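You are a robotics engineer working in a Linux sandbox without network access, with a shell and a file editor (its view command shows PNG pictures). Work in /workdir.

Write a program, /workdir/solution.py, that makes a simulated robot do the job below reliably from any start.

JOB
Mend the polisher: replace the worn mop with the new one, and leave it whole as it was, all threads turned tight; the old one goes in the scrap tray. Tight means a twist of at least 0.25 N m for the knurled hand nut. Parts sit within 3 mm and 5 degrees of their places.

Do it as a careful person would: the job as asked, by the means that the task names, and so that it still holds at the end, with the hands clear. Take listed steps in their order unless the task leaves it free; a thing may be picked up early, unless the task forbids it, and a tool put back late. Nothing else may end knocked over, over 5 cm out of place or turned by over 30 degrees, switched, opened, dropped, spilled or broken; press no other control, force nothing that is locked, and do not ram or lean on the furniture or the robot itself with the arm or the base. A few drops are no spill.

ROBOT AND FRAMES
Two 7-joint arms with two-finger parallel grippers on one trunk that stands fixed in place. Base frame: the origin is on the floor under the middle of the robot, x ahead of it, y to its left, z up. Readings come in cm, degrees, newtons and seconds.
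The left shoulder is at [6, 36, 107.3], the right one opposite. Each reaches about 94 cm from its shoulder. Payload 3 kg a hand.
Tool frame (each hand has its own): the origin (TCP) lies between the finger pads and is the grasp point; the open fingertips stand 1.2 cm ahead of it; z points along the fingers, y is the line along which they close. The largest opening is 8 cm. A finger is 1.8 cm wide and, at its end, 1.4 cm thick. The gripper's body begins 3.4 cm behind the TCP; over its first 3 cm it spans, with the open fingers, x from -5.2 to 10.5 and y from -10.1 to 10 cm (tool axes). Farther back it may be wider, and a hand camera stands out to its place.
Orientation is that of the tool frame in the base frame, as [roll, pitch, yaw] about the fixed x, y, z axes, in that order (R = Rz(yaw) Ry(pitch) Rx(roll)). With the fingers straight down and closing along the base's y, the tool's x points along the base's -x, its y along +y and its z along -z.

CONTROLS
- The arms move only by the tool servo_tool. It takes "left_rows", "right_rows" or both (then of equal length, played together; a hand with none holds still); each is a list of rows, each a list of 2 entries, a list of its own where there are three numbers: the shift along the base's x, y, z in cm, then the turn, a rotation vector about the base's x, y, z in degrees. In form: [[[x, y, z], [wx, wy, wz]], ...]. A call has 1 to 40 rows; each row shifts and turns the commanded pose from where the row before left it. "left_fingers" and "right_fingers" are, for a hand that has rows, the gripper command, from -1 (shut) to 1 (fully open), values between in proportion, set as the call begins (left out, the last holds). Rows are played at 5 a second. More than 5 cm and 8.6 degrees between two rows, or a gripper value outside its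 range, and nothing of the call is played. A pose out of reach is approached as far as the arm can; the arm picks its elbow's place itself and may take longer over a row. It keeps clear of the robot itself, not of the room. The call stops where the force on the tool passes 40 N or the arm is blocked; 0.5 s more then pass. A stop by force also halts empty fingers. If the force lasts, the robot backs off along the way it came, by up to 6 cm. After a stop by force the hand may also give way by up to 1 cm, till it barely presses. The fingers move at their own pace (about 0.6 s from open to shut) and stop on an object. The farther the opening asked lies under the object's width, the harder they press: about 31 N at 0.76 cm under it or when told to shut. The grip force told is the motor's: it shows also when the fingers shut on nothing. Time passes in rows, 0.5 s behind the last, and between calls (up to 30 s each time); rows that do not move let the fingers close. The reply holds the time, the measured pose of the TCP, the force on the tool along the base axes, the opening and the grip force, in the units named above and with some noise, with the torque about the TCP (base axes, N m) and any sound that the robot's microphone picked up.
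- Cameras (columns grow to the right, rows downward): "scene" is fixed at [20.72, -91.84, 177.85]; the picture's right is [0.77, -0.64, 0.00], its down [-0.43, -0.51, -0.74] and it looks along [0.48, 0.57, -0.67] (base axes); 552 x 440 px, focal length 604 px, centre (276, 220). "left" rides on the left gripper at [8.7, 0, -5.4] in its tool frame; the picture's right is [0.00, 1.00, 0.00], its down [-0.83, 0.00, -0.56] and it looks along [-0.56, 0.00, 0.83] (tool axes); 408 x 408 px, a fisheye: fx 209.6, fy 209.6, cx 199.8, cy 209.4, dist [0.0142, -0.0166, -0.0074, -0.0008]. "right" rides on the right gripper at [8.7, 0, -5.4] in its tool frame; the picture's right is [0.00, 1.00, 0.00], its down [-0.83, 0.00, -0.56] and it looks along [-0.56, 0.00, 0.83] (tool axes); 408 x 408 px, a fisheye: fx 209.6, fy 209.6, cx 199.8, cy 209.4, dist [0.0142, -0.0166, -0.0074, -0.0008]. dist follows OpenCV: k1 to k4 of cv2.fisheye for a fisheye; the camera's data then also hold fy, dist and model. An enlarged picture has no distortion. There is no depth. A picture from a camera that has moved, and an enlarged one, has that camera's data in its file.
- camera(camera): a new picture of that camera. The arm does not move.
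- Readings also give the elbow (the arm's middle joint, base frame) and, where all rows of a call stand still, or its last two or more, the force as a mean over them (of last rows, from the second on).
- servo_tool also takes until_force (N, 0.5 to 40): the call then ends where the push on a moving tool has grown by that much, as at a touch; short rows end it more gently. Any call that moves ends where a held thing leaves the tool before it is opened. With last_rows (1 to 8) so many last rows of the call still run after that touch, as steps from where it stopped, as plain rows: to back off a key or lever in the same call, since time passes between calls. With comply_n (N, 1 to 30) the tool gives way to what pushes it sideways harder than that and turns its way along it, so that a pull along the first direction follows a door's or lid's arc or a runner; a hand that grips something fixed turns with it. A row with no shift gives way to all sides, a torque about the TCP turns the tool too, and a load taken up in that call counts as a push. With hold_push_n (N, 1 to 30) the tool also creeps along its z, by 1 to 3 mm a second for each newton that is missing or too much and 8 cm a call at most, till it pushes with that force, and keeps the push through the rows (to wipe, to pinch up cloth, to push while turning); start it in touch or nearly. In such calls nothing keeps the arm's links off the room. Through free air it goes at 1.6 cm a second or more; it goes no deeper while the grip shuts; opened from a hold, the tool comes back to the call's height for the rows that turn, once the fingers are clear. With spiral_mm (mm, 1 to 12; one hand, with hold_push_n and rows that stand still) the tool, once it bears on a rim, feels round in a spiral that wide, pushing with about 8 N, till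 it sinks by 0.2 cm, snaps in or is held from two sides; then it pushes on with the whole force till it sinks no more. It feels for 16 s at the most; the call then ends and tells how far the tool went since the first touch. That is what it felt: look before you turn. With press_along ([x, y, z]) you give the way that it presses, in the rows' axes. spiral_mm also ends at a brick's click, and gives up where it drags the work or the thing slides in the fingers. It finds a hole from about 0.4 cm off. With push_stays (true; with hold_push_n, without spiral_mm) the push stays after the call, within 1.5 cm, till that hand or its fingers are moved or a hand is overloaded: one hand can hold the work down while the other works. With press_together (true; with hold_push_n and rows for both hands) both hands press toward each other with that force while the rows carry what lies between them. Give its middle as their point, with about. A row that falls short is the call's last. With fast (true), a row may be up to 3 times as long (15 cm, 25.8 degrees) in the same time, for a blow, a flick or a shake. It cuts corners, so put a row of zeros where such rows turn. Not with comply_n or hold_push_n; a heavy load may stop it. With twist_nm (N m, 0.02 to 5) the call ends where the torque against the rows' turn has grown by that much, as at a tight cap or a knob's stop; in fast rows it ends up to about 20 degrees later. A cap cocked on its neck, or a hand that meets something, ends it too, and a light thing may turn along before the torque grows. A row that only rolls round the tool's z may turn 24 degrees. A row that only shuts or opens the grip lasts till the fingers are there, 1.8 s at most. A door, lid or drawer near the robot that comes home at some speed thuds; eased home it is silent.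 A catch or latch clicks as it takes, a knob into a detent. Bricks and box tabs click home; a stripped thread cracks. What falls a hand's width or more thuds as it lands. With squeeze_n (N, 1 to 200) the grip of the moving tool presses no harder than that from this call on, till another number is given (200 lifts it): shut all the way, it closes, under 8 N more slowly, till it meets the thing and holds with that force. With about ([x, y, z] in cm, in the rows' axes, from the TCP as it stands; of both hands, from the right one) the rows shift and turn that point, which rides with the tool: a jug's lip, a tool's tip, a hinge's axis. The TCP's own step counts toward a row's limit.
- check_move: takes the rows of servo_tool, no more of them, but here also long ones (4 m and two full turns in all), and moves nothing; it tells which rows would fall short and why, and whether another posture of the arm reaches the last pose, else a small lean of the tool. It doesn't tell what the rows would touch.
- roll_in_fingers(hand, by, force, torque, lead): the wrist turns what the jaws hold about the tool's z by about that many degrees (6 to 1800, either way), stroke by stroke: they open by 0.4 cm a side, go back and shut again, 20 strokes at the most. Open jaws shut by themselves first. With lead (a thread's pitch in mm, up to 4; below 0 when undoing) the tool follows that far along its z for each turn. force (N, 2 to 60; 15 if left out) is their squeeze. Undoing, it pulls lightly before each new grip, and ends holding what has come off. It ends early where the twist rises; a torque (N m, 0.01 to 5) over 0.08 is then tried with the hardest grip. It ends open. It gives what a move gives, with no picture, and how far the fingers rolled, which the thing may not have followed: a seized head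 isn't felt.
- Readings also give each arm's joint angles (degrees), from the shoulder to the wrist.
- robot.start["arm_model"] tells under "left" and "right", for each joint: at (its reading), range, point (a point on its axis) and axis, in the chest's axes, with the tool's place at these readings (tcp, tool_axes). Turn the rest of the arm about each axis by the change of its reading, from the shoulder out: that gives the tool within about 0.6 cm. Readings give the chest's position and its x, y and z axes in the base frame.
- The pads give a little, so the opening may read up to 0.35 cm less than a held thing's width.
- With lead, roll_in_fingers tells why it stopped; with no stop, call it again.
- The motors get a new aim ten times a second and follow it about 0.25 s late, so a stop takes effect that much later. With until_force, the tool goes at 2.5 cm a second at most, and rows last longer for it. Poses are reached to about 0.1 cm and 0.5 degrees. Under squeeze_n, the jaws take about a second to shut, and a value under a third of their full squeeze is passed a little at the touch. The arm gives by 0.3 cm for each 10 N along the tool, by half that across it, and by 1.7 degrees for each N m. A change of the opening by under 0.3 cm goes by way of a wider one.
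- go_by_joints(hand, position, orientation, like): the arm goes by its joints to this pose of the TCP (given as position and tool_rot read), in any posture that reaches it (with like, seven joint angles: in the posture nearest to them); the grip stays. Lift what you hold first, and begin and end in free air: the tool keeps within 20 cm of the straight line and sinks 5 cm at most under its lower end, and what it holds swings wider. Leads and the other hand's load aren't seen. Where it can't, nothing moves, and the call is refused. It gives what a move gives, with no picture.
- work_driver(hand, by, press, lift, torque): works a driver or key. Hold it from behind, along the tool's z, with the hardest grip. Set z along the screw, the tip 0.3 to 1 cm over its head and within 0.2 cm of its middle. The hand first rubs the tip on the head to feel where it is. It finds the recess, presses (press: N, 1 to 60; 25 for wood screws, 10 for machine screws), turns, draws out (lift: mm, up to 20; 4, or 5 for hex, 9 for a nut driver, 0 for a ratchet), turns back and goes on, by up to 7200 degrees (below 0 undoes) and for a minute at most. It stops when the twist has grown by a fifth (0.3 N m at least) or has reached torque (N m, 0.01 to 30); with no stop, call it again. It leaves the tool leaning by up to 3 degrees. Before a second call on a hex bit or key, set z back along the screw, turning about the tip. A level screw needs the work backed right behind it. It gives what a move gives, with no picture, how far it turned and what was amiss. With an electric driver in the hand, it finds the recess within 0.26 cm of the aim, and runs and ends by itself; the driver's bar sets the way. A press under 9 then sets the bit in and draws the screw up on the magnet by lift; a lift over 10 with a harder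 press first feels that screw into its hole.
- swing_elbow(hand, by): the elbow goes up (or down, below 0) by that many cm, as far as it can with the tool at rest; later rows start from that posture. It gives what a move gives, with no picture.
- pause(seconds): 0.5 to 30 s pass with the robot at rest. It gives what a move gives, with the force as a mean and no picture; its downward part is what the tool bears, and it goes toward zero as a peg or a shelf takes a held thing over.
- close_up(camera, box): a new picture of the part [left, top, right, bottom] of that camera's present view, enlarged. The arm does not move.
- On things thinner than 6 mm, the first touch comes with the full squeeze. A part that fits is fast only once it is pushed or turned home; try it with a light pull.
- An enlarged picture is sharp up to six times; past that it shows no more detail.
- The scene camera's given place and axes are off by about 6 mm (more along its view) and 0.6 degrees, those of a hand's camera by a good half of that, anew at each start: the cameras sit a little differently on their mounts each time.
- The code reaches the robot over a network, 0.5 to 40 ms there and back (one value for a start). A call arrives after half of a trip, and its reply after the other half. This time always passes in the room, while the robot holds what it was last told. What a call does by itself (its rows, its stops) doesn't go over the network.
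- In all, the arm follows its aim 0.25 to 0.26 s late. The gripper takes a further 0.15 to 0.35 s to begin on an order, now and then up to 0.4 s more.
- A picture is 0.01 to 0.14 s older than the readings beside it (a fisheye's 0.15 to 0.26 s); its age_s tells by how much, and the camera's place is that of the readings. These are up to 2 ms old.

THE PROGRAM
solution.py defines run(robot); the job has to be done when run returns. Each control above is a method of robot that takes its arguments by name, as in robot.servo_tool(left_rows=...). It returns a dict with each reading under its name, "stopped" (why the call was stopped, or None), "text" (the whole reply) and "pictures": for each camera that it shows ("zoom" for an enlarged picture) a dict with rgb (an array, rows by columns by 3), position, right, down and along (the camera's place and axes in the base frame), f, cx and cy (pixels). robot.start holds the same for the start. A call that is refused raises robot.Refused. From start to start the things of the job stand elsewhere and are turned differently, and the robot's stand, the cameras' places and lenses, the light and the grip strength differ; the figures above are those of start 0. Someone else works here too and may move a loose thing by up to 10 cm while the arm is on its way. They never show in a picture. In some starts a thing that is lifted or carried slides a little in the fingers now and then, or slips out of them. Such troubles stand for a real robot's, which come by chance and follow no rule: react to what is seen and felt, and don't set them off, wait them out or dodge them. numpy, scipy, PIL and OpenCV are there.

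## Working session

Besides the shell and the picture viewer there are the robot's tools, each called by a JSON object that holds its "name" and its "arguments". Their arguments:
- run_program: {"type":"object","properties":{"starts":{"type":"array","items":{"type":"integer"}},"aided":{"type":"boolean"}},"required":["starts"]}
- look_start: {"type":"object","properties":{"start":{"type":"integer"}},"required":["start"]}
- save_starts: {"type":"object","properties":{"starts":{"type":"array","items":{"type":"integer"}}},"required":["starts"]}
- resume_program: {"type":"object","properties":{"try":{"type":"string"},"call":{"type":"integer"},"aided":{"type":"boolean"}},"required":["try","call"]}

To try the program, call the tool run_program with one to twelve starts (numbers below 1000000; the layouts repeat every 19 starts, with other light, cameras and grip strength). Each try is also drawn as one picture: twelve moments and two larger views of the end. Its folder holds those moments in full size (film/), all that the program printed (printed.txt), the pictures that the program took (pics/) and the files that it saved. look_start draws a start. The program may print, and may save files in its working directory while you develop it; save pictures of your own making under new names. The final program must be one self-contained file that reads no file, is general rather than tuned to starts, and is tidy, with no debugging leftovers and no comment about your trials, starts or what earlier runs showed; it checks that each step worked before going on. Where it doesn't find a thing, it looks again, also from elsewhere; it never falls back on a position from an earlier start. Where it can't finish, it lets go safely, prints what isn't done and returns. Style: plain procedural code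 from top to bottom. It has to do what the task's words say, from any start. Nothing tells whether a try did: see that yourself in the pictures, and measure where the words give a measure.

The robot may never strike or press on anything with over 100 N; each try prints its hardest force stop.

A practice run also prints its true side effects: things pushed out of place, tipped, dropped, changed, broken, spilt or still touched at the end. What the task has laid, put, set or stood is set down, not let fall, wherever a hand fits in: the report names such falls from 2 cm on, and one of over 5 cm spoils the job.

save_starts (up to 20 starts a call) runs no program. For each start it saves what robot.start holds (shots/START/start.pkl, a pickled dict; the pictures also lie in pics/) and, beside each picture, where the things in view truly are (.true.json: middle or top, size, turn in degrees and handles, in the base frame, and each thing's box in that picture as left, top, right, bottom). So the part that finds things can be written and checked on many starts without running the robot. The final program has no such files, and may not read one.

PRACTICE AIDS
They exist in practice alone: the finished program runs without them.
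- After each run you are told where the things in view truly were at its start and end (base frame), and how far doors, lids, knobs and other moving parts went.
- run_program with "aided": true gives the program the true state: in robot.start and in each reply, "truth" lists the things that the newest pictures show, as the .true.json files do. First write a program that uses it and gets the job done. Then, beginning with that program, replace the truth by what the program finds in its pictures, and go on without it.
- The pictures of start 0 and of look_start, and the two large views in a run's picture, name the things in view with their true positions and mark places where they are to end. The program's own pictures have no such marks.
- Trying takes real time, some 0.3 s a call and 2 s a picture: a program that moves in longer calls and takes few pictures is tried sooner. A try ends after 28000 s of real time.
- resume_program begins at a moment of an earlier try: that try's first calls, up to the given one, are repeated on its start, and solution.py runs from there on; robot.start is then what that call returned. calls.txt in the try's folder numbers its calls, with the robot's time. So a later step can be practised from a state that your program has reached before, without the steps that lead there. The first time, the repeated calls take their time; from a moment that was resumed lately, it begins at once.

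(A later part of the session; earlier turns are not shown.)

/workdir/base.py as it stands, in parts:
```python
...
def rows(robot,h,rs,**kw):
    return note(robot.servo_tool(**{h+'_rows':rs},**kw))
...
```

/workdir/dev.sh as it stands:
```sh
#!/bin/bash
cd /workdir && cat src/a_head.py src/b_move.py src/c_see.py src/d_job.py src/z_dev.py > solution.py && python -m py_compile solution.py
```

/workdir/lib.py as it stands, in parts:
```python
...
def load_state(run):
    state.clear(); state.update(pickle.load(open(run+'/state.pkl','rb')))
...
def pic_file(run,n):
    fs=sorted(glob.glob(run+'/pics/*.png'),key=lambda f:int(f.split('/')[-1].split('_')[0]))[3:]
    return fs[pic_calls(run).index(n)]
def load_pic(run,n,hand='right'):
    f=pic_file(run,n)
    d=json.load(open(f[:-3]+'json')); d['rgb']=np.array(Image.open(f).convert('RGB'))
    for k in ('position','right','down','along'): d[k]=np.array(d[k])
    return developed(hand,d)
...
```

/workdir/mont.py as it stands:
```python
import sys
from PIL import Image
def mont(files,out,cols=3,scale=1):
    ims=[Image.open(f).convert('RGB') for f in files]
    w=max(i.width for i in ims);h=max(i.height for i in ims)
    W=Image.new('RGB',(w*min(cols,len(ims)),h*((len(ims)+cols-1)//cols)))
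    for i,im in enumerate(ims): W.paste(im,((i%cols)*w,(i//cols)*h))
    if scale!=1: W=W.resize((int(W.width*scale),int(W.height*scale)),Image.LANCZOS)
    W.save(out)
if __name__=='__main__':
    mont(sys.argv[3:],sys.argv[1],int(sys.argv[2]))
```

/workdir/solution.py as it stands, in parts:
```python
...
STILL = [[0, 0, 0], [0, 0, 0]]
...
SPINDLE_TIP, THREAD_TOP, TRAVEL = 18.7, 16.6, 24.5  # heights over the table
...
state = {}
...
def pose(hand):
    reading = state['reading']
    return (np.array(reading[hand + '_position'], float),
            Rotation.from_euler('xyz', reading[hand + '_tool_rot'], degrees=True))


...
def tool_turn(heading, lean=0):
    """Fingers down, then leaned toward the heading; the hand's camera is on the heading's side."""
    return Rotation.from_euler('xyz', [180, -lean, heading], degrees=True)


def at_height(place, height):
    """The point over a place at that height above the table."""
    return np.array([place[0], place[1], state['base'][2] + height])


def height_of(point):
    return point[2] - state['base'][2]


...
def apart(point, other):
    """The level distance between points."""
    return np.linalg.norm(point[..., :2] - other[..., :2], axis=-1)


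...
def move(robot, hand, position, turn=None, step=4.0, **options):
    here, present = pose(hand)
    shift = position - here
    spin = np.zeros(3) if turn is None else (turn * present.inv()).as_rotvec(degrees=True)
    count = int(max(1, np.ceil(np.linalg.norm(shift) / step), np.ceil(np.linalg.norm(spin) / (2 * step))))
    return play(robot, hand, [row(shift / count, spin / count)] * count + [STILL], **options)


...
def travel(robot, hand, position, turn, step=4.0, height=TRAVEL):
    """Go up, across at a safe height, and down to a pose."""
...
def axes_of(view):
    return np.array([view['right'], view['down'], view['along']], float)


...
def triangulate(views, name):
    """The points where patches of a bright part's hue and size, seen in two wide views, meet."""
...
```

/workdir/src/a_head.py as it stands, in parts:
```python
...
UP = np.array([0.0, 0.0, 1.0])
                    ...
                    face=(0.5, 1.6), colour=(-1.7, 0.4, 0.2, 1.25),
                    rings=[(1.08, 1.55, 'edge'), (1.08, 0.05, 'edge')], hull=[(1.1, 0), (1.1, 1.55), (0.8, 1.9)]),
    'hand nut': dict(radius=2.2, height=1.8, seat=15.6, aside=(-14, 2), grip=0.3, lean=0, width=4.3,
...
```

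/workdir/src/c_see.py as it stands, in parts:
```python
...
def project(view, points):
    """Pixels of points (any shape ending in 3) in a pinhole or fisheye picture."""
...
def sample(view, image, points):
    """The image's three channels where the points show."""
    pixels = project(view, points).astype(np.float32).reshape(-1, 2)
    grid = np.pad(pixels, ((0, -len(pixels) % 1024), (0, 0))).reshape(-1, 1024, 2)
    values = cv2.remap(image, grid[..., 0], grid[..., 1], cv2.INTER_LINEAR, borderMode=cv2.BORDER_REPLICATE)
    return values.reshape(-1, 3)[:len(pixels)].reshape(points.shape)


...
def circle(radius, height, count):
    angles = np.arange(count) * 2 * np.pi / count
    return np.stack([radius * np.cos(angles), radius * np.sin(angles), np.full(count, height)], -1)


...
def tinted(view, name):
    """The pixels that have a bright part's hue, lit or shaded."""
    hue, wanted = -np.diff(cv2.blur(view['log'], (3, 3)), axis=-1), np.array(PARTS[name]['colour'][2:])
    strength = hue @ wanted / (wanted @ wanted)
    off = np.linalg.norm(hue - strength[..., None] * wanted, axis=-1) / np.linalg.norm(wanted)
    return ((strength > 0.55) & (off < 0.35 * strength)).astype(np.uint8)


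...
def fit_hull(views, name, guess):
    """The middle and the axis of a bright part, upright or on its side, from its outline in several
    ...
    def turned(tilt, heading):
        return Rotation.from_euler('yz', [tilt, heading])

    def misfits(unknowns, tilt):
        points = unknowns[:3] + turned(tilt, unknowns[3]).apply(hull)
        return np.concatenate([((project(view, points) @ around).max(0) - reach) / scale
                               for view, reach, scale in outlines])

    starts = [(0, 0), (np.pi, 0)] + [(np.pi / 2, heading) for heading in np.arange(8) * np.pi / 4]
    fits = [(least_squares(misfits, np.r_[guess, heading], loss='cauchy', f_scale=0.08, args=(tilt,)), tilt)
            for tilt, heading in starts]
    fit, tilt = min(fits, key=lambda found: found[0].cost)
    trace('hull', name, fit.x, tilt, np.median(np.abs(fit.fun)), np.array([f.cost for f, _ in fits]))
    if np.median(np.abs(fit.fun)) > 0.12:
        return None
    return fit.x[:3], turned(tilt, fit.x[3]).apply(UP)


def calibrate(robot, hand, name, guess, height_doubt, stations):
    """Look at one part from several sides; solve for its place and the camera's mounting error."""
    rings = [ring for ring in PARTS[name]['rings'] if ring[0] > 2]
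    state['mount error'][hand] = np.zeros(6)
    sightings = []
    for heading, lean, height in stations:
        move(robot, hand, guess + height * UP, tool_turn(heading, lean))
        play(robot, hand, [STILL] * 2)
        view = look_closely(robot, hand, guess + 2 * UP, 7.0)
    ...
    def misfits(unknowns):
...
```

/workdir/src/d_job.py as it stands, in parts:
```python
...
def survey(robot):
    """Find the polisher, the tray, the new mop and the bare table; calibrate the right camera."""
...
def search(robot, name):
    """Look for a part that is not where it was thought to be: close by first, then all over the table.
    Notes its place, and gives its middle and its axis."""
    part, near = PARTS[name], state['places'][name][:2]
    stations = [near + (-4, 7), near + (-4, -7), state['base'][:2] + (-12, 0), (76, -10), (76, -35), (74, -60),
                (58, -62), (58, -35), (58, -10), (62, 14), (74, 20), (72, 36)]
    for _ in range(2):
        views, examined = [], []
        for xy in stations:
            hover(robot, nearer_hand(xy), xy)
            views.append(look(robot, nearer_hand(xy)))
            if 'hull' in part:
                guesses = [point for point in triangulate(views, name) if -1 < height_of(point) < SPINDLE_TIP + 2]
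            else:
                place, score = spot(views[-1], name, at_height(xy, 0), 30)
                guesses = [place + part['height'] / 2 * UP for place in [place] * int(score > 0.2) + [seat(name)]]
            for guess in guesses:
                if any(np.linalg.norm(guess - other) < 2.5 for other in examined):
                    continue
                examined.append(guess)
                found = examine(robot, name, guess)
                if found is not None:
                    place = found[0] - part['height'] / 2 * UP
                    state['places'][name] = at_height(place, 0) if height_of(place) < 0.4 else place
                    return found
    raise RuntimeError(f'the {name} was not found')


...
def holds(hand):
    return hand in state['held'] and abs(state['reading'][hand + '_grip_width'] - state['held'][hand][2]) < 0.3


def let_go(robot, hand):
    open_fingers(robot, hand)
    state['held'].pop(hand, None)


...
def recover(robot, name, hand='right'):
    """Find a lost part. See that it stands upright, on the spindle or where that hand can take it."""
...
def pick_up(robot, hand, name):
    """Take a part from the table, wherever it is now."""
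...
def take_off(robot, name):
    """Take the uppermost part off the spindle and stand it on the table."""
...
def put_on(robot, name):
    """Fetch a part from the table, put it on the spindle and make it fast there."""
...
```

```bash
cd /workdir && cat > src/z_dev.py <<'EOF'


# ---- practice logging
import pickle, traceback
np.set_printoptions(precision=2, suppress=True, linewidth=220)
LOG = open('log.txt', 'w', buffering=1)
DROP = {}   # practice harness: chance that a carrying move lets that part fall
def trace(*a):
    print('#', *[round(float(v), 2) if isinstance(v, (float, np.floating)) else v for v in a], file=LOG)
class Spy:
    def __init__(s, robot):
        s.robot, s.start, s.Refused, s.n, s.last, s.hand = robot, robot.start, robot.Refused, 0, {}, 'right'
        s.rng = np.random.default_rng(int(robot.start['pictures']['scene']['rgb'].sum())); s.drops = 0; s.most = 99
    def servo_tool(s, **kw):
        h = 'left' if 'left_rows' in kw else 'right'; rows = kw[h + '_rows']; go = s.__getattr__('servo_tool')
        if holds(h) and len(rows) > 4 and len(kw) == 1 and 1.2 < np.linalg.norm(rows[0][0]) <= 2.01 and s.drops < s.most and s.rng.random() < DROP.get(state['held'][h][0], 0):
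            k = s.rng.integers(1, len(rows) - 2); s.drops += 1
            go(**{h + '_rows': rows[:k]})
            trace('TEST DROP', state['held'][h][0])
            go(**{h + '_rows': rows[k:k + 3], h + '_fingers': 1.0})
            return dict(go(**{h + '_rows': [STILL] * 4, h + '_fingers': -1.0}), stopped='the held thing left the tool')
        return go(**kw)
    def __getattr__(s, m):
        def call(**kw):
            r = getattr(s.robot, m)(**kw); s.n += 1
            if m in ('servo_tool', 'roll_in_fingers', 'pause'):
                h = s.hand = 'left' if 'left_rows' in kw or kw.get('hand') == 'left' else 'right'
                heard = [l for l in r['text'].split('\n') if 'heard' in l]
                o = {k.replace(h + '_', ''): (len(v) if 'rows' in k else v) for k, v in kw.items()}
                print(s.n, h[0], r['t'], r[h + '_position'], r[h + '_tool_rot'], 'F', r.get(h + '_mean force', r[h + '_wrist_force']), 'Tz', r[h + '_ft_torque'][2],
                      'w', r[h + '_grip_width'], r[h + '_gripper_force'], 'q7', r[h + '_joint angles'][6], o, (r['stopped'] or '')[:110], *heard, file=LOG)
            elif m == 'check_move':
                if 'every row is in reach' not in r['text']: print(s.n, 'out of reach', file=LOG)
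            else: print(s.n, m, kw.get('camera'), file=LOG)
            p, R = None, None
            if s.hand + '_position' in r: p = np.array(r[s.hand + '_position']); R = Rotation.from_euler('xyz', r[s.hand + '_tool_rot'], degrees=True)
            for t in r.get('truth') or []:
                c = np.array(t.get('centre', t.get('top')), float)
                if t['name'] == 'scrap tray' and 'centre' in t: continue
                if t['name'] == 'clamp flange' and abs(c[2] - 79.4) < 0.15 and abs(c[0] - 78.5) < 0.3: continue
                old = s.last.get(t['name']); tilt = t.get('tilt') or 0
                rel = None if p is None else R.inv().apply(c - p)
                mine = s.hand in state.get('held', {}) and state['held'][s.hand][0] in t['name']
                held = rel is not None and mine and 1 < r[s.hand + '_grip_width'] < 5.6 and r[s.hand + '_gripper_force'] > 3
                if p is None and (mine or old is not None and np.linalg.norm(c - old[0]) < 0.25): continue
                if old is not None:
                    if held and old[2] is not None:
                        if np.linalg.norm(rel - old[2]) > 0.25: print('   !! in hand', t['name'], 'by', R.apply(rel - old[2]), 'tilt', tilt, file=LOG)
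                        else: rel = old[2]
                    elif not held and m != 'roll_in_fingers' and (np.linalg.norm(c - old[0]) > 0.25 or abs(tilt - old[1]) > 3): print('   !! moved', t['name'], old[0], '->', c, 'tilt', tilt, 'yaw', t.get('yaw'), file=LOG)
                s.last[t['name']] = (c, tilt, rel if held else None)
                if 'nut' in t['name']: state['true nut yaw'] = t['yaw']
            return r
        return call
real_run = run
def run(robot):
    try: real_run(Spy(robot))
    except Exception: traceback.print_exc(); traceback.print_exc(file=LOG)
    pickle.dump({k: v for k, v in state.items() if k not in ('reading', 'camera')}, open('state.pkl', 'wb'))
EOF
cat > src/x4.py <<'EOF'

def begin(robot):
    state.update({'reading': robot.start, 'camera': {}, 'table colour': {}, 'mount error': {}, 'held': {}})
    for hand in ('left', 'right'):
        here, turn = pose(hand)
        lens = robot.start['pictures'][hand]
        state['camera'][hand] = (lens, turn.inv().apply(lens['position'] - here), turn.inv().apply(axes_of(lens)))
        state['mount error'][hand] = np.zeros(6)
    survey(robot)
def real_run(robot):
    begin(robot)
    name = 'end cap'
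    take_off(robot, name)
    for k in range(3):
        pick_up(robot, 'right', name)
        rng = robot.rng
        xy = state['base'][:2] + [rng.uniform(-12, -4), rng.uniform(-25, 20)]
        travel(robot, 'right', at_height(xy, 22), tool_turn(rng.uniform(120, 300)))
        move(robot, 'right', at_height(xy, 22), tool_turn(rng.uniform(150, 210), rng.uniform(-20, 20)))
        trace('TEST DROP')
        let_go(robot, 'right')
        recover(robot, name)
        trace('RECOVERED', state['places'][name], robot.last[name])
    put_on(robot, name)
    trace('DONE')
EOF
python - <<'EOF'
s=open('/workdir/src/d_job.py').read()
s=s.replace("""                guesses = [point for point in triangulate(views, name) if -1 < height_of(point) < SPINDLE_TIP + 2]
""","""                guesses = [point for point in triangulate(views, name)
                           if -1 < height_of(point) < (SPINDLE_TIP + 2 if apart(point, state['base']) < 6 else 5)]
""")
open('/workdir/src/d_job.py','w').write(s)
EOF
./dev.sh && cat src/x4.py >> solution.py
cat > rv.sh <<'EOF'
#!/bin/bash
# recovery events
for d in "$@"; do echo "== $d $(tail -2 $d/printed.txt | tr '\n' ' ' | cut -c1-160)"; grep -E "$PAT"'!! moved|# (TEST|RECOV|DONE|hull|rescue)|left the|blocked|passed|crack' $d/log.txt | sed -E 's/\{[^}]*\}//; s/\[[^]]*\] F/F/; s/ +/ /g; s/\[ /[/g; s/array//g; s/(moved [a-z ]*)\[[^]]*\] ->/\1/' | cut -c1-150; done
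EOF
chmod +x rv.sh
```

```text
(no output)
```

{"name": "run_program", "arguments": {"starts": [0,1,2,3,4,5], "aided": true}}

```text
start 0: the program ran to its end; ended at 363 s after 295 calls; force stops 0; side effects: none; picture: runs/022_start0/film.png
truly, at the start (base frame, cm): new mop middle [78.3, -36.8, 75.6], turned 16.0 degrees; cotton mop middle [78.5, -19.0, 86.8], turned -90.0 degrees; clamp flange middle [78.5, -19.0, 89.0], turned -90.0 degrees; knurled hand nut middle [78.5, -19.0, 90.5], turned -90.0 degrees; end cap middle [78.5, -19.0, 92.4], turned -90.0 degrees; worn mop middle [78.5, -19.0, 81.6], turned -90.0 degrees; scrap tray top [84.5, 23.0, 74.4], turned -90.0 degrees
truly, at the end (base frame, cm): new mop middle [78.3, -36.8, 75.6], turned 16.0 degrees; cotton mop middle [78.5, -19.0, 86.8], turned -90.0 degrees; clamp flange middle [78.5, -19.0, 89.0], turned -90.0 degrees; knurled hand nut middle [78.5, -19.0, 90.5], turned -90.0 degrees; end cap middle [78.5, -19.0, 92.4], turned -1.0 degrees; worn mop middle [78.5, -19.0, 81.6], turned -90.0 degrees; scrap tray top [84.5, 23.0, 74.4], turned -90.0 degrees; leaflet middle [104.4, -23.8, 87.3], turned -94.0 degrees

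start 1: the program ran to its end; ended at 475 s after 469 calls; force stops 0; side effects: none; picture: runs/022_start1/film.png
truly, at the start (base frame, cm): new mop middle [91.4, -34.7, 75.6], turned -147.0 degrees; cotton mop middle [78.5, -19.0, 86.8], turned -90.0 degrees; clamp flange middle [78.5, -19.0, 89.0], turned -90.0 degrees; knurled hand nut middle [78.5, -19.0, 90.5], turned -90.0 degrees; end cap middle [78.5, -19.0, 92.4], turned -90.0 degrees; worn mop middle [78.5, -19.0, 81.6], turned -90.0 degrees; scrap tray top [84.5, 23.0, 74.4], turned -90.0 degrees
truly, at the end (base frame, cm): new mop middle [91.4, -34.7, 75.6], turned -147.0 degrees; cotton mop middle [78.5, -19.0, 86.8], turned -90.0 degrees; clamp flange middle [78.5, -19.0, 89.0], turned -90.0 degrees; knurled hand nut middle [78.5, -19.0, 90.5], turned -90.0 degrees; end cap middle [81.0, -3.9, 75.1], turned -82.0 degrees; worn mop middle [78.5, -19.0, 81.6], turned -90.0 degrees; scrap tray top [84.5, 23.0, 74.4], turned -90.0 degrees; scrap tray middle [84.5, 23.0, 75.2], turned -90.0 degrees
Traceback (most recent call last):
  File "solution.py", line 1139, in run
    try: real_run(Spy(robot))
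         ~~~~~~~~^^^^^^^^^^^^
  File "solution.py", line 1163, in real_run
    recover(robot, name)
    ~~~~~~~^^^^^^^^^^^^^
  File "solution.py", line 783, in recover
    rescue(robot, name, middle, axis, missed)
    ~~~~~~^^^^^^^^^^^^^^^^^^^^^^^^^^^^^^^^^^^
  File "solution.py", line 767, in rescue
    raise RuntimeError(f'the {name} lies where no hand gets at it')
RuntimeError: the end cap lies where no hand gets at it

start 2: the program ran to its end; ended at 287 s after 237 calls; force stops 0; side effects: ph cap on the floor; picture: runs/022_start2/film.png
truly, at the start (base frame, cm): new mop middle [83.0, -34.0, 75.6], turned 14.0 degrees; cotton mop middle [78.5, -19.0, 86.8], turned -90.0 degrees; clamp flange middle [78.5, -19.0, 89.0], turned -90.0 degrees; knurled hand nut middle [78.5, -19.0, 90.5], turned -90.0 degrees; end cap middle [78.5, -19.0, 92.4], turned -90.0 degrees; worn mop middle [78.5, -19.0, 81.6], turned -90.0 degrees; scrap tray top [84.5, 23.0, 74.4], turned -90.0 degrees
truly, at the end (base frame, cm): new mop middle [83.0, -34.0, 75.6], turned 14.0 degrees; spacer middle [78.5, -19.0, 84.2], turned -90.0 degrees; cotton mop middle [78.5, -19.0, 86.8], turned -90.0 degrees; clamp flange middle [78.5, -19.0, 89.0], turned -90.0 degrees; knurled hand nut middle [78.5, -19.0, 90.5], turned -90.0 degrees; end cap middle [37.1, 43.7, 0.9], turned 158.0 degrees; worn mop middle [78.5, -19.0, 81.6], turned -90.0 degrees; scrap tray top [84.5, 23.0, 74.4], turned -90.0 degrees; scrap tray middle [84.5, 23.0, 75.2], turned -90.0 degrees
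Traceback (most recent call last):
  File "solution.py", line 1139, in run
    try: real_run(Spy(robot))
         ~~~~~~~~^^^^^^^^^^^^
  File "solution.py", line 1163, in real_run
    recover(robot, name)
    ~~~~~~~^^^^^^^^^^^^^
  File "solution.py", line 774, in recover
    middle, axis = search(robot, name)
                   ~~~~~~^^^^^^^^^^^^^
  File "solution.py", line 656, in search
    raise RuntimeError(f'the {name} was not found')
RuntimeError: the end cap was not found

start 3: the program ran to its end; ended at 143 s after 155 calls; force stops 0; side effects: none; picture: runs/022_start3/film.png
truly, at the start (base frame, cm): new mop middle [84.5, -40.7, 75.6], turned 43.0 degrees; cotton mop middle [78.5, -19.0, 86.8], turned -90.0 degrees; clamp flange middle [78.5, -19.0, 89.0], turned -90.0 degrees; knurled hand nut middle [78.5, -19.0, 90.5], turned -90.0 degrees; end cap middle [78.5, -19.0, 92.4], turned -90.0 degrees; worn mop middle [78.5, -19.0, 81.6], turned -90.0 degrees; scrap tray top [84.5, 23.0, 74.4], turned -90.0 degrees
truly, at the end (base frame, cm): new mop middle [84.5, -40.7, 75.6], turned 43.0 degrees; cotton mop middle [78.5, -19.0, 86.8], turned -90.0 degrees; clamp flange middle [78.5, -19.0, 89.0], turned -90.0 degrees; knurled hand nut middle [78.5, -19.0, 90.5], turned -90.0 degrees; end cap middle [89.3, 5.0, 75.1], turned 100.0 degrees; worn mop middle [78.5, -19.0, 81.6], turned -90.0 degrees; scrap tray top [84.5, 23.0, 74.4], turned -90.0 degrees; scrap tray middle [84.5, 23.0, 75.2], turned -90.0 degrees
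Traceback (most recent call last):
  File "solution.py", line 1139, in run
    try: real_run(Spy(robot))
         ~~~~~~~~^^^^^^^^^^^^
  File "solution.py", line 1163, in real_run
    recover(robot, name)
    ~~~~~~~^^^^^^^^^^^^^
  File "solution.py", line 783, in recover
    rescue(robot, name, middle, axis, missed)
    ~~~~~~^^^^^^^^^^^^^^^^^^^^^^^^^^^^^^^^^^^
  File "solution.py", line 767, in rescue
    raise RuntimeError(f'the {name} lies where no hand gets at it')
RuntimeError: the end cap lies where no hand gets at it

start 4: the program ran to its end; ended at 643 s after 518 calls; force stops 0; side effects: none; picture: runs/022_start4/film.png
truly, at the start (base frame, cm): new mop middle [79.4, -37.0, 75.6], turned 48.0 degrees; cotton mop middle [78.5, -14.0, 86.8], turned -90.0 degrees; clamp flange middle [78.5, -14.0, 89.0], turned -90.0 degrees; knurled hand nut middle [78.5, -14.0, 90.5], turned -90.0 degrees; end cap middle [78.5, -14.0, 92.4], turned -90.0 degrees; worn mop middle [78.5, -14.0, 81.6], turned -90.0 degrees; scrap tray top [84.5, 28.0, 74.4], turned -90.0 degrees
truly, at the end (base frame, cm): new mop middle [79.4, -37.0, 75.6], turned 48.0 degrees; cotton mop middle [78.5, -14.0, 86.8], turned -90.0 degrees; clamp flange middle [78.5, -14.0, 89.0], turned -90.0 degrees; knurled hand nut middle [78.5, -14.0, 90.5], turned -90.0 degrees; end cap middle [78.5, -14.0, 92.4], turned 167.0 degrees; worn mop middle [78.5, -14.0, 81.6], turned -90.0 degrees; scrap tray top [84.5, 28.0, 74.4], turned -90.0 degrees; leaflet middle [116.6, -11.1, 87.3], turned -77.0 degrees

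start 5: the program ran to its end; ended at 207 s after 182 calls; force stops 0; side effects: ph cap on the floor; picture: runs/022_start5/film.png
truly, at the start (base frame, cm): new mop middle [79.5, -35.8, 75.6], turned -87.0 degrees; cotton mop middle [78.5, -14.0, 86.8], turned -90.0 degrees; clamp flange middle [78.5, -14.0, 89.0], turned -90.0 degrees; knurled hand nut middle [78.5, -14.0, 90.5], turned -90.0 degrees; end cap middle [78.5, -14.0, 92.4], turned -90.0 degrees; worn mop middle [78.5, -14.0, 81.6], turned -90.0 degrees; scrap tray top [84.5, 28.0, 74.4], turned -90.0 degrees
truly, at the end (base frame, cm): new mop middle [79.5, -35.8, 75.6], turned -87.0 degrees; spacer middle [78.5, -14.0, 84.2], turned -90.0 degrees; cotton mop middle [78.5, -14.0, 86.8], turned -90.0 degrees; clamp flange middle [78.5, -14.0, 89.0], turned -90.0 degrees; knurled hand nut middle [78.5, -14.0, 90.5], turned -90.0 degrees; end cap middle [22.2, -294.2, 1.1], turned 126.0 degrees; worn mop middle [78.5, -14.0, 81.6], turned -90.0 degrees; scrap tray top [84.5, 28.0, 74.4], turned -90.0 degrees; scrap tray middle [84.5, 28.0, 75.2], turned -90.0 degrees
Traceback (most recent call last):
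  File "solution.py", line 1139, in run
    try: real_run(Spy(robot))
         ~~~~~~~~^^^^^^^^^^^^
  File "solution.py", line 1163, in real_run
    recover(robot, name)
    ~~~~~~~^^^^^^^^^^^^^
  File "solution.py", line 774, in recover
    middle, axis = search(robot, name)
                   ~~~~~~^^^^^^^^^^^^^
  File "solution.py", line 656, in search
    raise RuntimeError(f'the {name} was not found')
RuntimeError: the end cap was not found
```

```bash
cd /workdir; ./rv.sh runs/022_* | head -150
```

```text
== runs/022_start0 
# TEST DROP
 !! moved end cap  [68.8 -40.5 74.9] tilt 0 yaw -106.0
# hull end cap [69.01 -40.43 75. 0.14] 0 0.07 [0.38 0.38 0.54 0.57 0.56 0.54 0.52 0.58 0.55 0.54]
# RECOVERED [69.01 -40.43 74.02] (([68.8, -40.5, 74.9]), 0, None)
# TEST DROP
 !! moved end cap  [66.5 -4.8 74.9] tilt 0 yaw -86.0
# hull end cap [66.66 -4.77 74.97 -0.13] 0 0.06 [0.26 0.26 0.48 0.48 0.49 0.49 0.46 0.47 0.46 0.47]
# RECOVERED [66.66 -4.77 74.02] (([66.5, -4.8, 74.9]), 0, None)
# TEST DROP
 !! moved end cap  [79.1 -0.8 75.1] tilt 90 yaw 88.0
# hull end cap [79.51 -0.85 75.04 4.63] 1.57 0.07 [0.31 0.31 0.3 0.41 0.3 0.43 0.3 0.41 0.27 0.44]
# rescue end cap right [79.51 -0.85 75.04] [-0.08 -1. 0. ] 85.17 25 25 2.12 [64.62 -26.95 74.02]
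 !! moved end cap  [79.5 -0.9 75.2] tilt 89 yaw 86.0
 !! moved end cap  [65.9 -30.7 74.9] tilt 0 yaw -1.0
# hull end cap [66.01 -30.66 74.98 0.14] 0 0.07 [0.33 0.33 0.53 0.55 0.55 0.52 0.5 0.51 0.53 0.53]
# RECOVERED [66.01 -30.66 74.02] (([65.9, -30.7, 74.9]), 0, None)
# DONE
== runs/022_start1     raise RuntimeError(f'the {name} lies where no hand gets at it') RuntimeError: the end cap lies where no hand gets at it 
# TEST DROP
 !! moved end cap  [71.5 -25.9 74.9] tilt 180 yaw -138.0
# hull end cap [71.6 -25.84 75.3 0.13] 0 0.05 [0.25 0.25 0.48 0.47 0.49 0.49 0.46 0.46 0.48 0.47]
# rescue end cap right [71.6 -25.84 75.3 ] [0. 0. 1.] 180.0 -20 -20 2.12 [64.62 -26.94 74.04]
# hull end cap [64.68 -26.89 75.33 0.39] 0 0.05 [0.29 0.29 0.5 0.51 0.51 0.5 0.48 0.48 0.51 0.51]
# RECOVERED [64.68 -26.89 74.04] (([64.6, -27. , 74.9]), 180, None)
# TEST DROP
 !! moved end cap  [80.8 -3. 75.1] tilt 90 yaw -81.0
# hull end cap [80.83 -3.01 75.12 4.85] 1.57 0.06 [0.32 0.32 0.27 0.39 0.32 0.29 0.3 0.37 0.25 0.39]
# rescue end cap right [80.83 -3.01 75.12] [0.14 -0.99 0. ] 187.79 -20 -20 1.8 [64.62 -26.94 74.04]
# hull end cap [80.87 -3.08 75.04 4.84] 1.57 0.06 [0.31 0.31 0.26 0.26 0.27 0.3 0.3 0.3 0.25 0.39]
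# rescue end cap right [80.87 -3.08 75.04] [0.13 -0.99 0. ] 187.35 -20 -20 1.8 [64.62 -26.94 74.04]
# hull end cap [80.87 -3.12 75.03 4.85] 1.57 0.06 [0.31 0.31 0.26 0.26 0.26 0.26 0.32 0.4 0.26 0.4 ]
# rescue end cap right [80.87 -3.12 75.03] [0.14 -0.99 0. ] 187.9 -20 -20 1.8 [64.62 -26.94 74.04]
# hull end cap [80.92 -3.23 75.1 4.85] 1.57 0.06 [0.32 0.32 0.27 0.27 0.27 0.39 0.31 0.31 0.26 0.39]
# rescue end cap right [80.92 -3.23 75.1 ] [0.14 -0.99 0. ] 187.94 -20 -20 1.8 [64.62 -26.94 74.04]
 !! moved end cap  [81. -3.9 75.1] tilt 90 yaw -82.0
# hull end cap [81.03 -3.91 75.1 4.84] 1.57 0.06 [0.31 0.31 0.26 0.39 0.31 0.3 0.31 0.37 0.25 0.25]
== runs/022_start2     raise RuntimeError(f'the {name} was not found') RuntimeError: the end cap was not found 
# TEST DROP
 !! moved end cap  [72.3 -3. 74.9] tilt 0 yaw -51.0
# hull end cap [72.46 -3.06 74.62 -0.13] 3.14 0.06 [0.23 0.23 0.41 0.4 0.39 0.41 0.42 0.41 0.41 0.41]
# rescue end cap right [72.46 -3.06 74.62] [0. -0. -1.] 82.27 -15 50 2.12 [64.6 -27.11 74.01]
 !! moved end cap  [72.6 -3. 75. ] tilt 0 yaw -51.0
126 r 169.3 [63.87, -26.65, 85.13] F [0.8, 0.7, 0.4] Tz -0.06 w 0.0 30.1 q7 -33.5 stopped in row 9 (right hand): the held thing left the tool; the com
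 !! moved end cap  [35.6 43. 1.2] tilt 82 yaw 88.0
 !! moved end cap  [37.1 43.7 0.9] tilt 180 yaw 158.0
== runs/022_start3     raise RuntimeError(f'the {name} lies where no hand gets at it') RuntimeError: the end cap lies where no hand gets at it 
# TEST DROP
 !! moved end cap  [88.8 7.9 75.1] tilt 90 yaw -80.0
 !! moved end cap  [89.3 5. 75.1] tilt 90 yaw 100.0
# hull end cap [89.75 4.96 75.1 4.9 ] 1.57 0.07 [0.32 0.31 0.27 0.27 0.28 0.39 0.27 0.39 0.27 0.38]
== runs/022_start4 
# TEST DROP
 !! moved end cap  [71. -5.8 74.9] tilt 0 yaw 41.0
# hull end cap [71.05 -5.9 74.63 0.12] 3.14 0.05 [0.23 0.23 0.45 0.44 0.44 0.45 0.43 0.44 0.44 0.43]
# rescue end cap right [71.05 -5.9 74.63] [0. 0. -1.] 126.79 -15 50 2.12 [64.55 -22.14 74.05]
 !! moved end cap  [64. -22.1 75.1] tilt 90 yaw -122.0
# hull end cap [64.04 -22.15 75.11 2.63] 1.57 0.07 [0.4 0.4 0.44 0.45 0.45 0.36 0.36 0.46 0.51 0.44]
# rescue end cap right [64.04 -22.15 75.11] [-0.87 0.49 0. ] 150.84 -15 50 2.12 [64.55 -22.14 74.05]
 !! moved end cap  [64.6 -22.3 74.9] tilt 0 yaw 177.0
# hull end cap [64.63 -22.36 75.01 -0.13] 0 0.06 [0.29 0.29 0.51 0.52 0.53 0.51 0.48 0.5 0.51 0.52]
# RECOVERED [64.63 -22.36 74.05] (([64.6, -22.3, 74.9]), 0, None)
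# TEST DROP
 !! moved end cap  [71.3 -33. 74.9] tilt 0 yaw 151.0
# hull end cap [71.32 -33.08 74.63 0.13] 3.14 0.06 [0.26 0.26 0.5 0.5 0.5 0.49 0.47 0.48 0.48 0.48]
# rescue end cap right [71.32 -33.08 74.63] [0. 0. -1.] 127.4 -15 50 2.12 [64.55 -22.14 74.05]
 !! moved end cap  [63.2 -23.8 75.1] tilt 90 yaw -125.0
# hull end cap [63.2 -23.87 75.06 2.53] 1.57 0.08 [0.39 0.39 0.43 0.45 0.49 0.36 0.36 0.43 0.51 0.42]
# rescue end cap right [63.2 -23.87 75.06] [-0.82 0.57 0. ] 144.97 -15 50 2.12 [66.55 -22.14 74.05]
 !! moved end cap  [66.3 -21.8 74.9] tilt 0 yaw 66.0
# hull end cap [66.32 -21.92 74.99 -0.13] 0 0.07 [0.32 0.32 0.52 0.52 0.53 0.52 0.48 0.52 0.52 0.53]
# RECOVERED [66.32 -21.92 74.05] (([66.3, -21.8, 74.9]), 0, None)
# TEST DROP
 !! moved end cap  [60.4 -13.5 75.1] tilt 90 yaw -62.0
 !! moved end cap  [58.4 -9.8 75.1] tilt 90 yaw 118.0
# hull end cap [58.4 -9.74 75.08 0.5 ] 1.57 0.08 [0.42 0.42 0.35 0.35 0.53 0.44 0.42 0.42 0.54 0.43]
# rescue end cap right [58.4 -9.74 75.08] [0.88 0.48 0. ] 208.57 45 -20 2.12 [64.55 -22.14 74.05]
 !! moved end cap  [64.3 -22.4 74.9] tilt 0 yaw 169.0
# hull end cap [64.36 -22.42 75.02 -0.13] 0 0.06 [0.32 0.32 0.52 0.53 0.55 0.53 0.48 0.51 0.52 0.53]
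# RECOVERED [64.36 -22.42 74.05] (([64.3, -22.4, 74.9]), 0, None)
# DONE
== runs/022_start5     raise RuntimeError(f'the {name} was not found') RuntimeError: the end cap was not found 
 !! moved end cap  [64.5 -22.4 75. ] tilt 0 yaw -90.0
# TEST DROP
 !! moved end cap  [-31.6 -121.5 4. ] tilt 100 yaw -75.0
 !! moved end cap  [-61.6 -166. 1.1] tilt 93 yaw 123.0
 !! moved end cap  [-34.1 -210.4 1.1] tilt 90 yaw -58.0
 !! moved end cap  [-20. -232.3 1.1] tilt 90 yaw 123.0
 !! moved end cap  [-7.7 -251. 1.1] tilt 90 yaw -56.0
 !! moved end cap  [8.5 -274.8 1.1] tilt 90 yaw -55.0
 !! moved end cap  [15.3 -284.4 1.1] tilt 90 yaw 125.0
 !! moved end cap  [19.7 -290.7 1.1] tilt 90 yaw -54.0
 !! moved end cap  [22.2 -294.2 1.1] tilt 90 yaw 126.0
```

```bash
cd /workdir && cat >> lib.py <<'EOF'
def hulls(run):
    n=0; pics=[]
    for l in open(run+'/log.txt'):
        m=re.match(r'(\d+) (\S+) (\S+)',l)
        if m and m[2]=='close_up': pics.append((int(m[1]),m[3]))
        m=re.match(r'# hull (.*?) \[(.*?)\] (\S+)',l)
        if m: yield m[1],np.array(m[2].split(),float),float(m[3]),pics[-5:]
EOF
python - <<'EOF'
exec(open('/workdir/lib.py').read())
from mont import mont
fs=[]
for run,ks in (('runs/022_start0',(0,2)),('runs/022_start1',(0,)),('runs/022_start4',(1,6))):
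    H=list(hulls(run))
    for k in ks: fs+=[pic_file(run,n) for n,h in H[k][3]]
mont(fs,'/tmp/m.png',5,0.5)
EOF
n=$(grep -n 'rescue end cap right \[80.83' runs/022_start1/log.txt | cut -d: -f1); sed -n "$((n+1)),$((n+12))p" runs/022_start1/log.txt | sed "s/'//g" | cut -c1-200
```

```text
228 r 263.6 [80.58, -3.03, 98.52] [180.0, 20.5, -172.1] F [0.1, 0.6, -0.7] Tz 0.01 w 7.97 0.0 q7 18.3 {rows: 9} 
229 r 265.2 [80.69, -3.05, 82.62] [-179.8, 20.1, -172.1] F [-0.7, -0.2, 0.0] Tz -0.02 w 7.97 0.0 q7 19.8 {rows: 5} 
230 r 266.1 [80.68, -3.0, 82.78] [179.8, 19.7, -172.2] F [0.3, -0.3, 0.4] Tz 0.02 w 7.97 0.1 q7 19.4 {rows: 2} 
231 r 267.9 [80.68, -3.01, 82.78] [179.8, 19.7, -172.2] F [-0.03, 0.05, -0.05] Tz -0.02 w 4.14 0.1 q7 19.4 {rows: 4, fingers: 0.04999999999999982} 
232 r 270.7 [80.59, -3.03, 77.74] [-179.8, 20.0, -172.1] F [-0.7, -0.8, 0.5] Tz -0.02 w 4.14 0.1 q7 20.3 {rows: 7, until_force: 8} 
233 r 272.6 [80.68, -3.08, 75.67] [-179.8, 20.0, -172.1] F [1.2, 0.5, -0.4] Tz 0.0 w 4.14 0.0 q7 20.4 {rows: 7, until_force: 6} 
234 r 273.5 [80.63, -3.03, 75.7] [179.7, 20.0, -172.6] F [0.1, -0.4, 0.5] Tz 0.0 w 4.14 0.0 q7 20.5 {rows: 2, until_force: 6} 
235 r 275.9 [80.63, -3.06, 75.73] [179.7, 20.0, -172.6] F [0.04, 0.05, 0.24] Tz -0.03 w 2.1 38.0 q7 20.5 {rows: 7, fingers: -1.0} 
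236 r 278.0 [80.63, -3.06, 75.73] [179.7, 20.0, -172.6] F [0.06, 0.11, -0.1] Tz 0.01 w 8.0 0.1 q7 20.5 {rows: 4, fingers: 1.0} 
237 r 279.2 [80.68, -2.92, 81.67] [179.7, 20.1, -172.6] F [0.8, 0.0, 0.4] Tz -0.06 w 8.0 0.0 q7 20.1 {rows: 3} 
238 r 281.1 [80.72, -3.09, 100.61] [179.7, 20.0, -172.6] F [-0.6, 0.0, 0.6] Tz 0.02 w 8.0 0.1 q7 18.6 {rows: 6} 
239 r 282.4 [71.24, 0.89, 100.47] [179.9, 0.1, -179.8] F [-0.7, -0.7, 0.3] Tz 0.0 w 8.0 0.0 q7 28.1 {rows: 4} 
```

View /tmp/m.png

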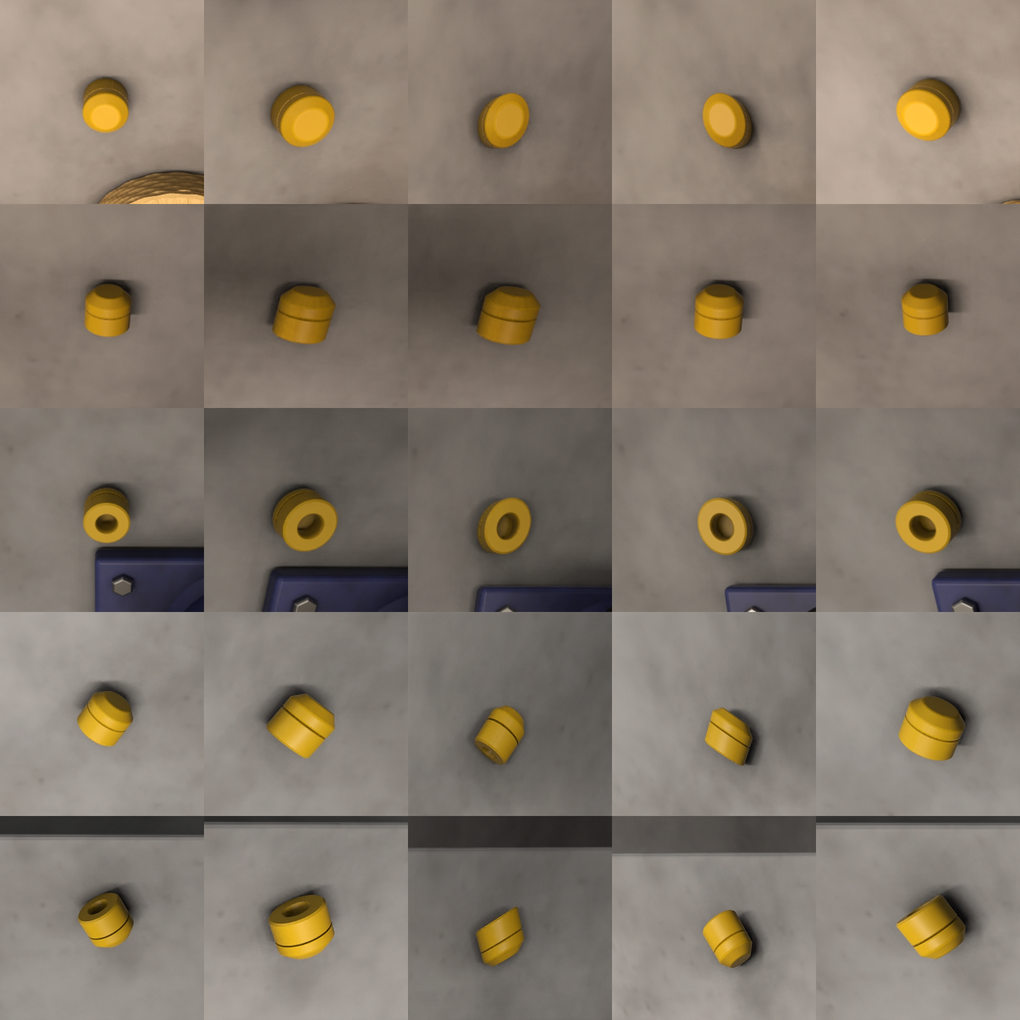

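```bash
cd /workdir && cat > /tmp/f1.py <<'EOF'
exec(open('/workdir/lib.py').read())
around=circle(1,0,24)[:,:2].T
for run in ('runs/022_start0','runs/022_start4','runs/022_start1'):
    load_state(run)
    for name,x,tilt,pics in list(hulls(run))[:4]:
        O=[]
        for n,h in pics:
            v=load_pic(run,n,h.strip()); P=cv2.findContours(tinted(v,name),cv2.RETR_EXTERNAL,cv2.CHAIN_APPROX_SIMPLE)[0]
            p=max(P,key=cv2.contourArea)[:,0]; O.append((v,(p@around).max(0),v['f']/np.linalg.norm(x[:3]-v['position'])))
        def mis(u,tilt):
            r1,h1,r2,h2=u[4:]
            hull=np.concatenate([circle(r,h-h2/2,24) for r,h in ((r1,0),(r1,h1),(r2,h2))])
            pts=u[:3]+Rotation.from_euler('yz',[tilt,u[3]]).apply(hull)
            return np.concatenate([((project(v,pts)@around).max(0)-r)/s for v,r,s in O]+[(u[4:]-[1.1,1.5,.6,2.1])*0.1])
        fits=[(least_squares(mis,np.r_[x[:3],a,1.1,1.5,.6,2.1],args=(t,)),t) for t,a in [(0,0),(np.pi,0)]+[(np.pi/2,a) for a in np.arange(4)*np.pi/2+.3]]
        f,t=min(fits,key=lambda q:q[0].cost)
        print(run[-1],f.x,round(t,1),np.median(abs(f.fun)).round(3),np.array([q.cost for q,_ in fits]))
EOF
python /tmp/f1.py
```

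```text
0 [ 68.97 -40.49  74.31  -0.01   1.06   0.9    0.31   2.63] 3.1 0.059 [0.81 0.75 1.23 1.3  1.45 1.33]
0 [66.64 -4.82 74.2  -0.06  1.07  0.97  0.27  2.76] 3.1 0.042 [0.47 0.43 0.96 1.06 1.1  1.04]
0 [79.34 -0.77 75.24  3.11  1.04  1.41  0.82  1.7 ] 1.6 0.037 [0.3  0.28 0.16 0.43 0.11 0.39]
0 [ 65.96 -30.68  74.63  -0.03   1.03   1.41   0.6    2.1 ] 3.1 0.046 [0.34 0.34 1.1  1.15 1.18 1.07]
4 [71.03 -5.96 74.86 -0.05  0.95  1.5   1.1   1.31] 0 0.05 [0.61 0.64 1.06 1.21 1.24 1.12]
4 [ 63.99 -22.14  75.29   2.59   1.05   1.37   0.69   1.76] 1.6 0.029 [0.9  0.91 1.7  0.19 2.4  1.31]
4 [ 64.61 -22.43  74.45  -0.08   1.07   0.85   0.47   2.34] 3.1 0.069 [0.77 0.7  1.27 1.4  1.38 1.37]
4 [ 71.29 -33.14  74.29  -0.03   1.07   0.88   0.36   2.6 ] 3.1 0.056 [0.65 0.58 1.13 1.23 1.34 1.23]
1 [ 71.58 -25.87  74.94  -0.02   1.05   1.4    0.6    2.1 ] 3.1 0.03 [0.17 0.17 0.91 0.9  1.03 0.88]
1 [ 64.65 -26.93  74.96  -0.09   1.04   1.33   0.6    2.1 ] 3.1 0.033 [0.32 0.32 1.07 1.03 1.   1.02]
1 [80.87 -2.94 75.25  0.16  1.04  1.47  0.65  1.82] 1.6 0.01 [0.24 0.23 0.02 0.25 0.07 0.24]
1 [80.95 -2.99 75.16  0.12  1.04  1.46  0.59  1.86] 1.6 0.016 [0.28 0.25 0.03 0.44 0.09 0.27]
```

```bash
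cd /workdir && python - <<'EOF'
s=open('src/a_head.py').read()
s=s.replace("hull=[(1.1, 0), (1.1, 1.55), (0.8, 1.9)]","hull=[(1.05, 0), (1.05, 1.45), (0.62, 1.85)]")
open('src/a_head.py','w').write(s)
s=open('src/c_see.py').read()
a=s.index("    def misfits(unknowns, tilt):"); b=s.index("def calibrate")
s=s[:a]+'''    def misfits(unknowns, tilt):
        """The outlines' shapes count for more than their places, which share the camera's errors."""
        points = unknowns[:3] + turned(tilt, unknowns[3]).apply(hull)
        errors = np.array([((project(view, points) @ around).max(0) - reach) / scale
                           for view, reach, scale in outlines])
        return (errors - 0.75 * errors @ np.linalg.pinv(around) @ around).ravel()

    starts = [(0, 0), (np.pi, 0)] + [(np.pi / 2, heading) for heading in np.arange(8) * np.pi / 4]
    fits = [(least_squares(misfits, np.r_[guess, heading], loss='cauchy', f_scale=0.05, args=(tilt,)), tilt)
            for tilt, heading in starts]
    fit, tilt = min(fits, key=lambda found: found[0].cost)
    trace('hull', name, fit.x, tilt, np.median(np.abs(fit.fun)), np.array([f.cost for f, _ in fits]) * 10)
    if np.median(np.abs(fit.fun)) > 0.08:
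        return None
    return fit.x[:3], turned(tilt, fit.x[3]).apply(UP)


'''+s[b:]
open('src/c_see.py','w').write(s)
EOF
cat > /tmp/f2.py <<'EOF'
exec(open('/workdir/lib.py').read())
import sys
trace=lambda *a: print('  ',a[2],round(a[3],1),round(a[4],3),a[5],end=' ')
for run in sys.argv[1:]:
    load_state(run); print(run)
    for name,x,tilt,pics in list(hulls(run))[:7]:
        V=[load_pic(run,n,h.strip()) for n,h in pics]
        r=fit_hull(V,name,x[:3])
        if r is None: print(); continue
        top=r[0]+0.93*UP
        print([round(float(np.subtract(*(sample(v,v['log'],top+circle(q,0,16)).mean() for q in (0.33,0.8)))),2) for v in V] if abs(r[1][2])>.5 else '')
EOF
python /tmp/f2.py runs/022_start{0,1,2,3,4}
```

```text
runs/022_start0
   [ 69.01 -40.41  74.6    0.01] 3.1 0.024 [0.94 0.94 2.27 2.21 2.42 2.19 2.14 2.16 2.2  2.31] [0.23, 0.2, 0.26, 0.49, 0.26]
   [66.63 -4.75 74.61 -0.11] 3.1 0.024 [0.59 0.59 2.03 2.08 2.19 2.09 1.99 1.99 2.1  2.08] [0.27, 0.19, 0.18, 0.5, 0.35]
   [79.3  -0.74 75.11  3.09] 1.6 0.014 [1.3  1.3  0.97 1.11 1.11 2.05 0.24 1.97 1.11 1.2 ] 
   [ 66.01 -30.63  75.03  -0.  ] 0 0.025 [0.88 0.88 2.25 2.29 2.37 2.18 2.11 2.1  2.11 2.29] [0.27, 0.26, 0.27, 0.46, 0.28]
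runs/022_start1
   [ 71.58 -25.84  74.98  -0.04] 3.1 0.018 [0.53 0.53 2.01 2.03 2.14 2.06 1.91 1.85 2.01 2.03] [-0.94, -0.78, -0.68, -0.94, -1.08]
   [ 64.68 -26.89  75.46  -0.12] 0 0.019 [0.7  0.71 2.12 2.18 2.23 2.06 1.96 1.95 2.13 2.13] [-0.92, -0.69, -0.6, -1.05, -1.0]
   [80.95 -2.91 75.17  0.16] 1.6 0.01 [1.34 1.34 0.14 0.14 1.18 1.28 0.79 0.79 1.06 1.06] 
   [80.99 -2.97 75.1   0.13] 1.6 0.01 [1.33 1.34 0.13 0.13 1.19 1.19 0.81 1.83 1.09 1.09] 
   [81.   -3.02 75.08  0.13] 1.6 0.01 [1.34 1.34 0.12 0.12 1.19 1.19 0.8  1.84 1.09 1.09] 
   [81.04 -3.12 75.16  0.16] 1.6 0.01 [1.35 1.36 0.14 0.14 1.19 1.3  0.83 1.82 1.07 1.07] 
   [81.16 -3.8  75.15  0.13] 1.6 0.009 [1.34 1.34 0.12 0.12 1.16 1.16 0.81 1.84 1.18 1.1 ] 
runs/022_start2
   [72.43 -3.05 74.66  0.13] 3.1 0.019 [0.49 0.49 1.83 1.78 1.89 1.79 1.73 1.77 1.81 1.79] [0.24, 0.15, 0.22, 0.37, 0.28]
runs/022_start3
   [89.48  4.99 75.12  3.32] 1.6 0.012 [0.98 0.98 0.43 0.43 1.38 0.27 0.27 0.27 1.33 1.83] 
runs/022_start4
   [71.   -5.89 74.67  0.11] 3.1 0.025 [0.69 0.68 2.03 2.01 2.12 1.99 1.97 1.96 2.02 2.  ] [0.25, 0.2, 0.32, 0.41, 0.27]
   [ 63.98 -22.13  75.17   2.59] 1.6 0.017 [1.84 1.84 1.69 1.73 1.6  0.36 0.36 1.53 1.53 1.69] 
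   [ 64.62 -22.31  75.07  -0.01] 0 0.03 [0.94 0.94 2.24 2.34 2.36 2.2  2.07 2.13 2.22 2.24] [0.26, 0.24, 0.24, 0.45, 0.31]
   [ 71.3  -33.06  74.62  -0.02] 3.1 0.028 [0.81 0.81 2.17 2.23 2.31 2.12 2.09 1.98 2.14 2.22] [0.22, 0.2, 0.3, 0.45, 0.25]
   [ 63.14 -23.85  75.13   2.53] 1.6 0.016 [1.82 1.82 1.62 1.69 1.66 0.34 0.34 1.56 1.56 1.62] 
   [ 66.33 -21.88  74.57  -0.01] 3.1 0.028 [0.91 0.9  2.29 2.33 2.38 2.22 2.09 2.11 2.21 2.22] [0.25, 0.2, 0.24, 0.37, 0.28]
   [58.43 -9.71 75.14  0.5 ] 1.6 0.016 [2.02 2.02 0.38 0.38 1.76 1.76 1.61 1.61 1.58 1.58] 
```

```bash
cd /workdir && cat kin.py | head -60
```

```text
from base import *
import pickle
from scipy.optimize import least_squares
st=pickle.load(open('/workdir/shots/0/start.pkl','rb'))
def fk(h,q):
    m=st['arm_model'][h]; R=np.eye(3); t=np.array(st['chest position'],float); pts=[];axs=[]
    for i in range(7):
        p=np.array(m['point'][i]); a=np.array(m['axis'][i]); a=a/np.linalg.norm(a)
        pts.append(R@p+t); axs.append(R@a)
        Q=cv2.Rodrigues(a*np.radians(q[i]-m['at'][i]))[0]
        t=t+R@(p-Q@p); R=R@Q
    return R@np.array(m['tcp'])+t, R@np.array(m['tool_axes']).T, np.array(pts), np.array(axs)
def ik(h,p,R,q0,w=0.02,qref=None):
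    lo,hi=np.array(st['arm_model'][h]['range']).T
    qref=np.array(q0 if qref is None else qref,float)
    def f(q):
        a,B,_,_=fk(h,q)
        return np.r_[(a-p)*5,Rot.from_matrix(B@R.T).as_rotvec(degrees=True)*3,w*(q-qref)]
    s=least_squares(f,np.clip(q0,lo+1,hi-1),bounds=(lo,hi),max_nfev=60)
    return s.x,np.linalg.norm(s.fun[:6])
if __name__=='__main__':
    np.set_printoptions(precision=0,suppress=True,linewidth=150)
    q0=[10,30,0,90,0,60,0]
    for P in [(78.5,-19,83.2),(78.5,-14,83.2),(78.5,-14,96),(78.5,-40,77.2),(91.8,-36,77.2),(68,0,77.2)]:
      print(P)
      for az in [0,20,40,60,75,90,110,130,-30,-60,-90]:
        out=[]
        for s in [[10,30,0,90,-60,50,100],[10,30,0,90,60,50,-100],[10,30,0,90,0,10,-180],[10,30,0,90,-140,30,60]]:
            q,e=ik('right',np.array(P),toolR(az,65,True),s)
            if e<0.5:
                pts=fk('right',q)[2]; out.append(f'{q} wz {pts[4][2]:.0f} ez {pts[3][2]:.0f}')
        print('  ',az,' | '.join(out))
```

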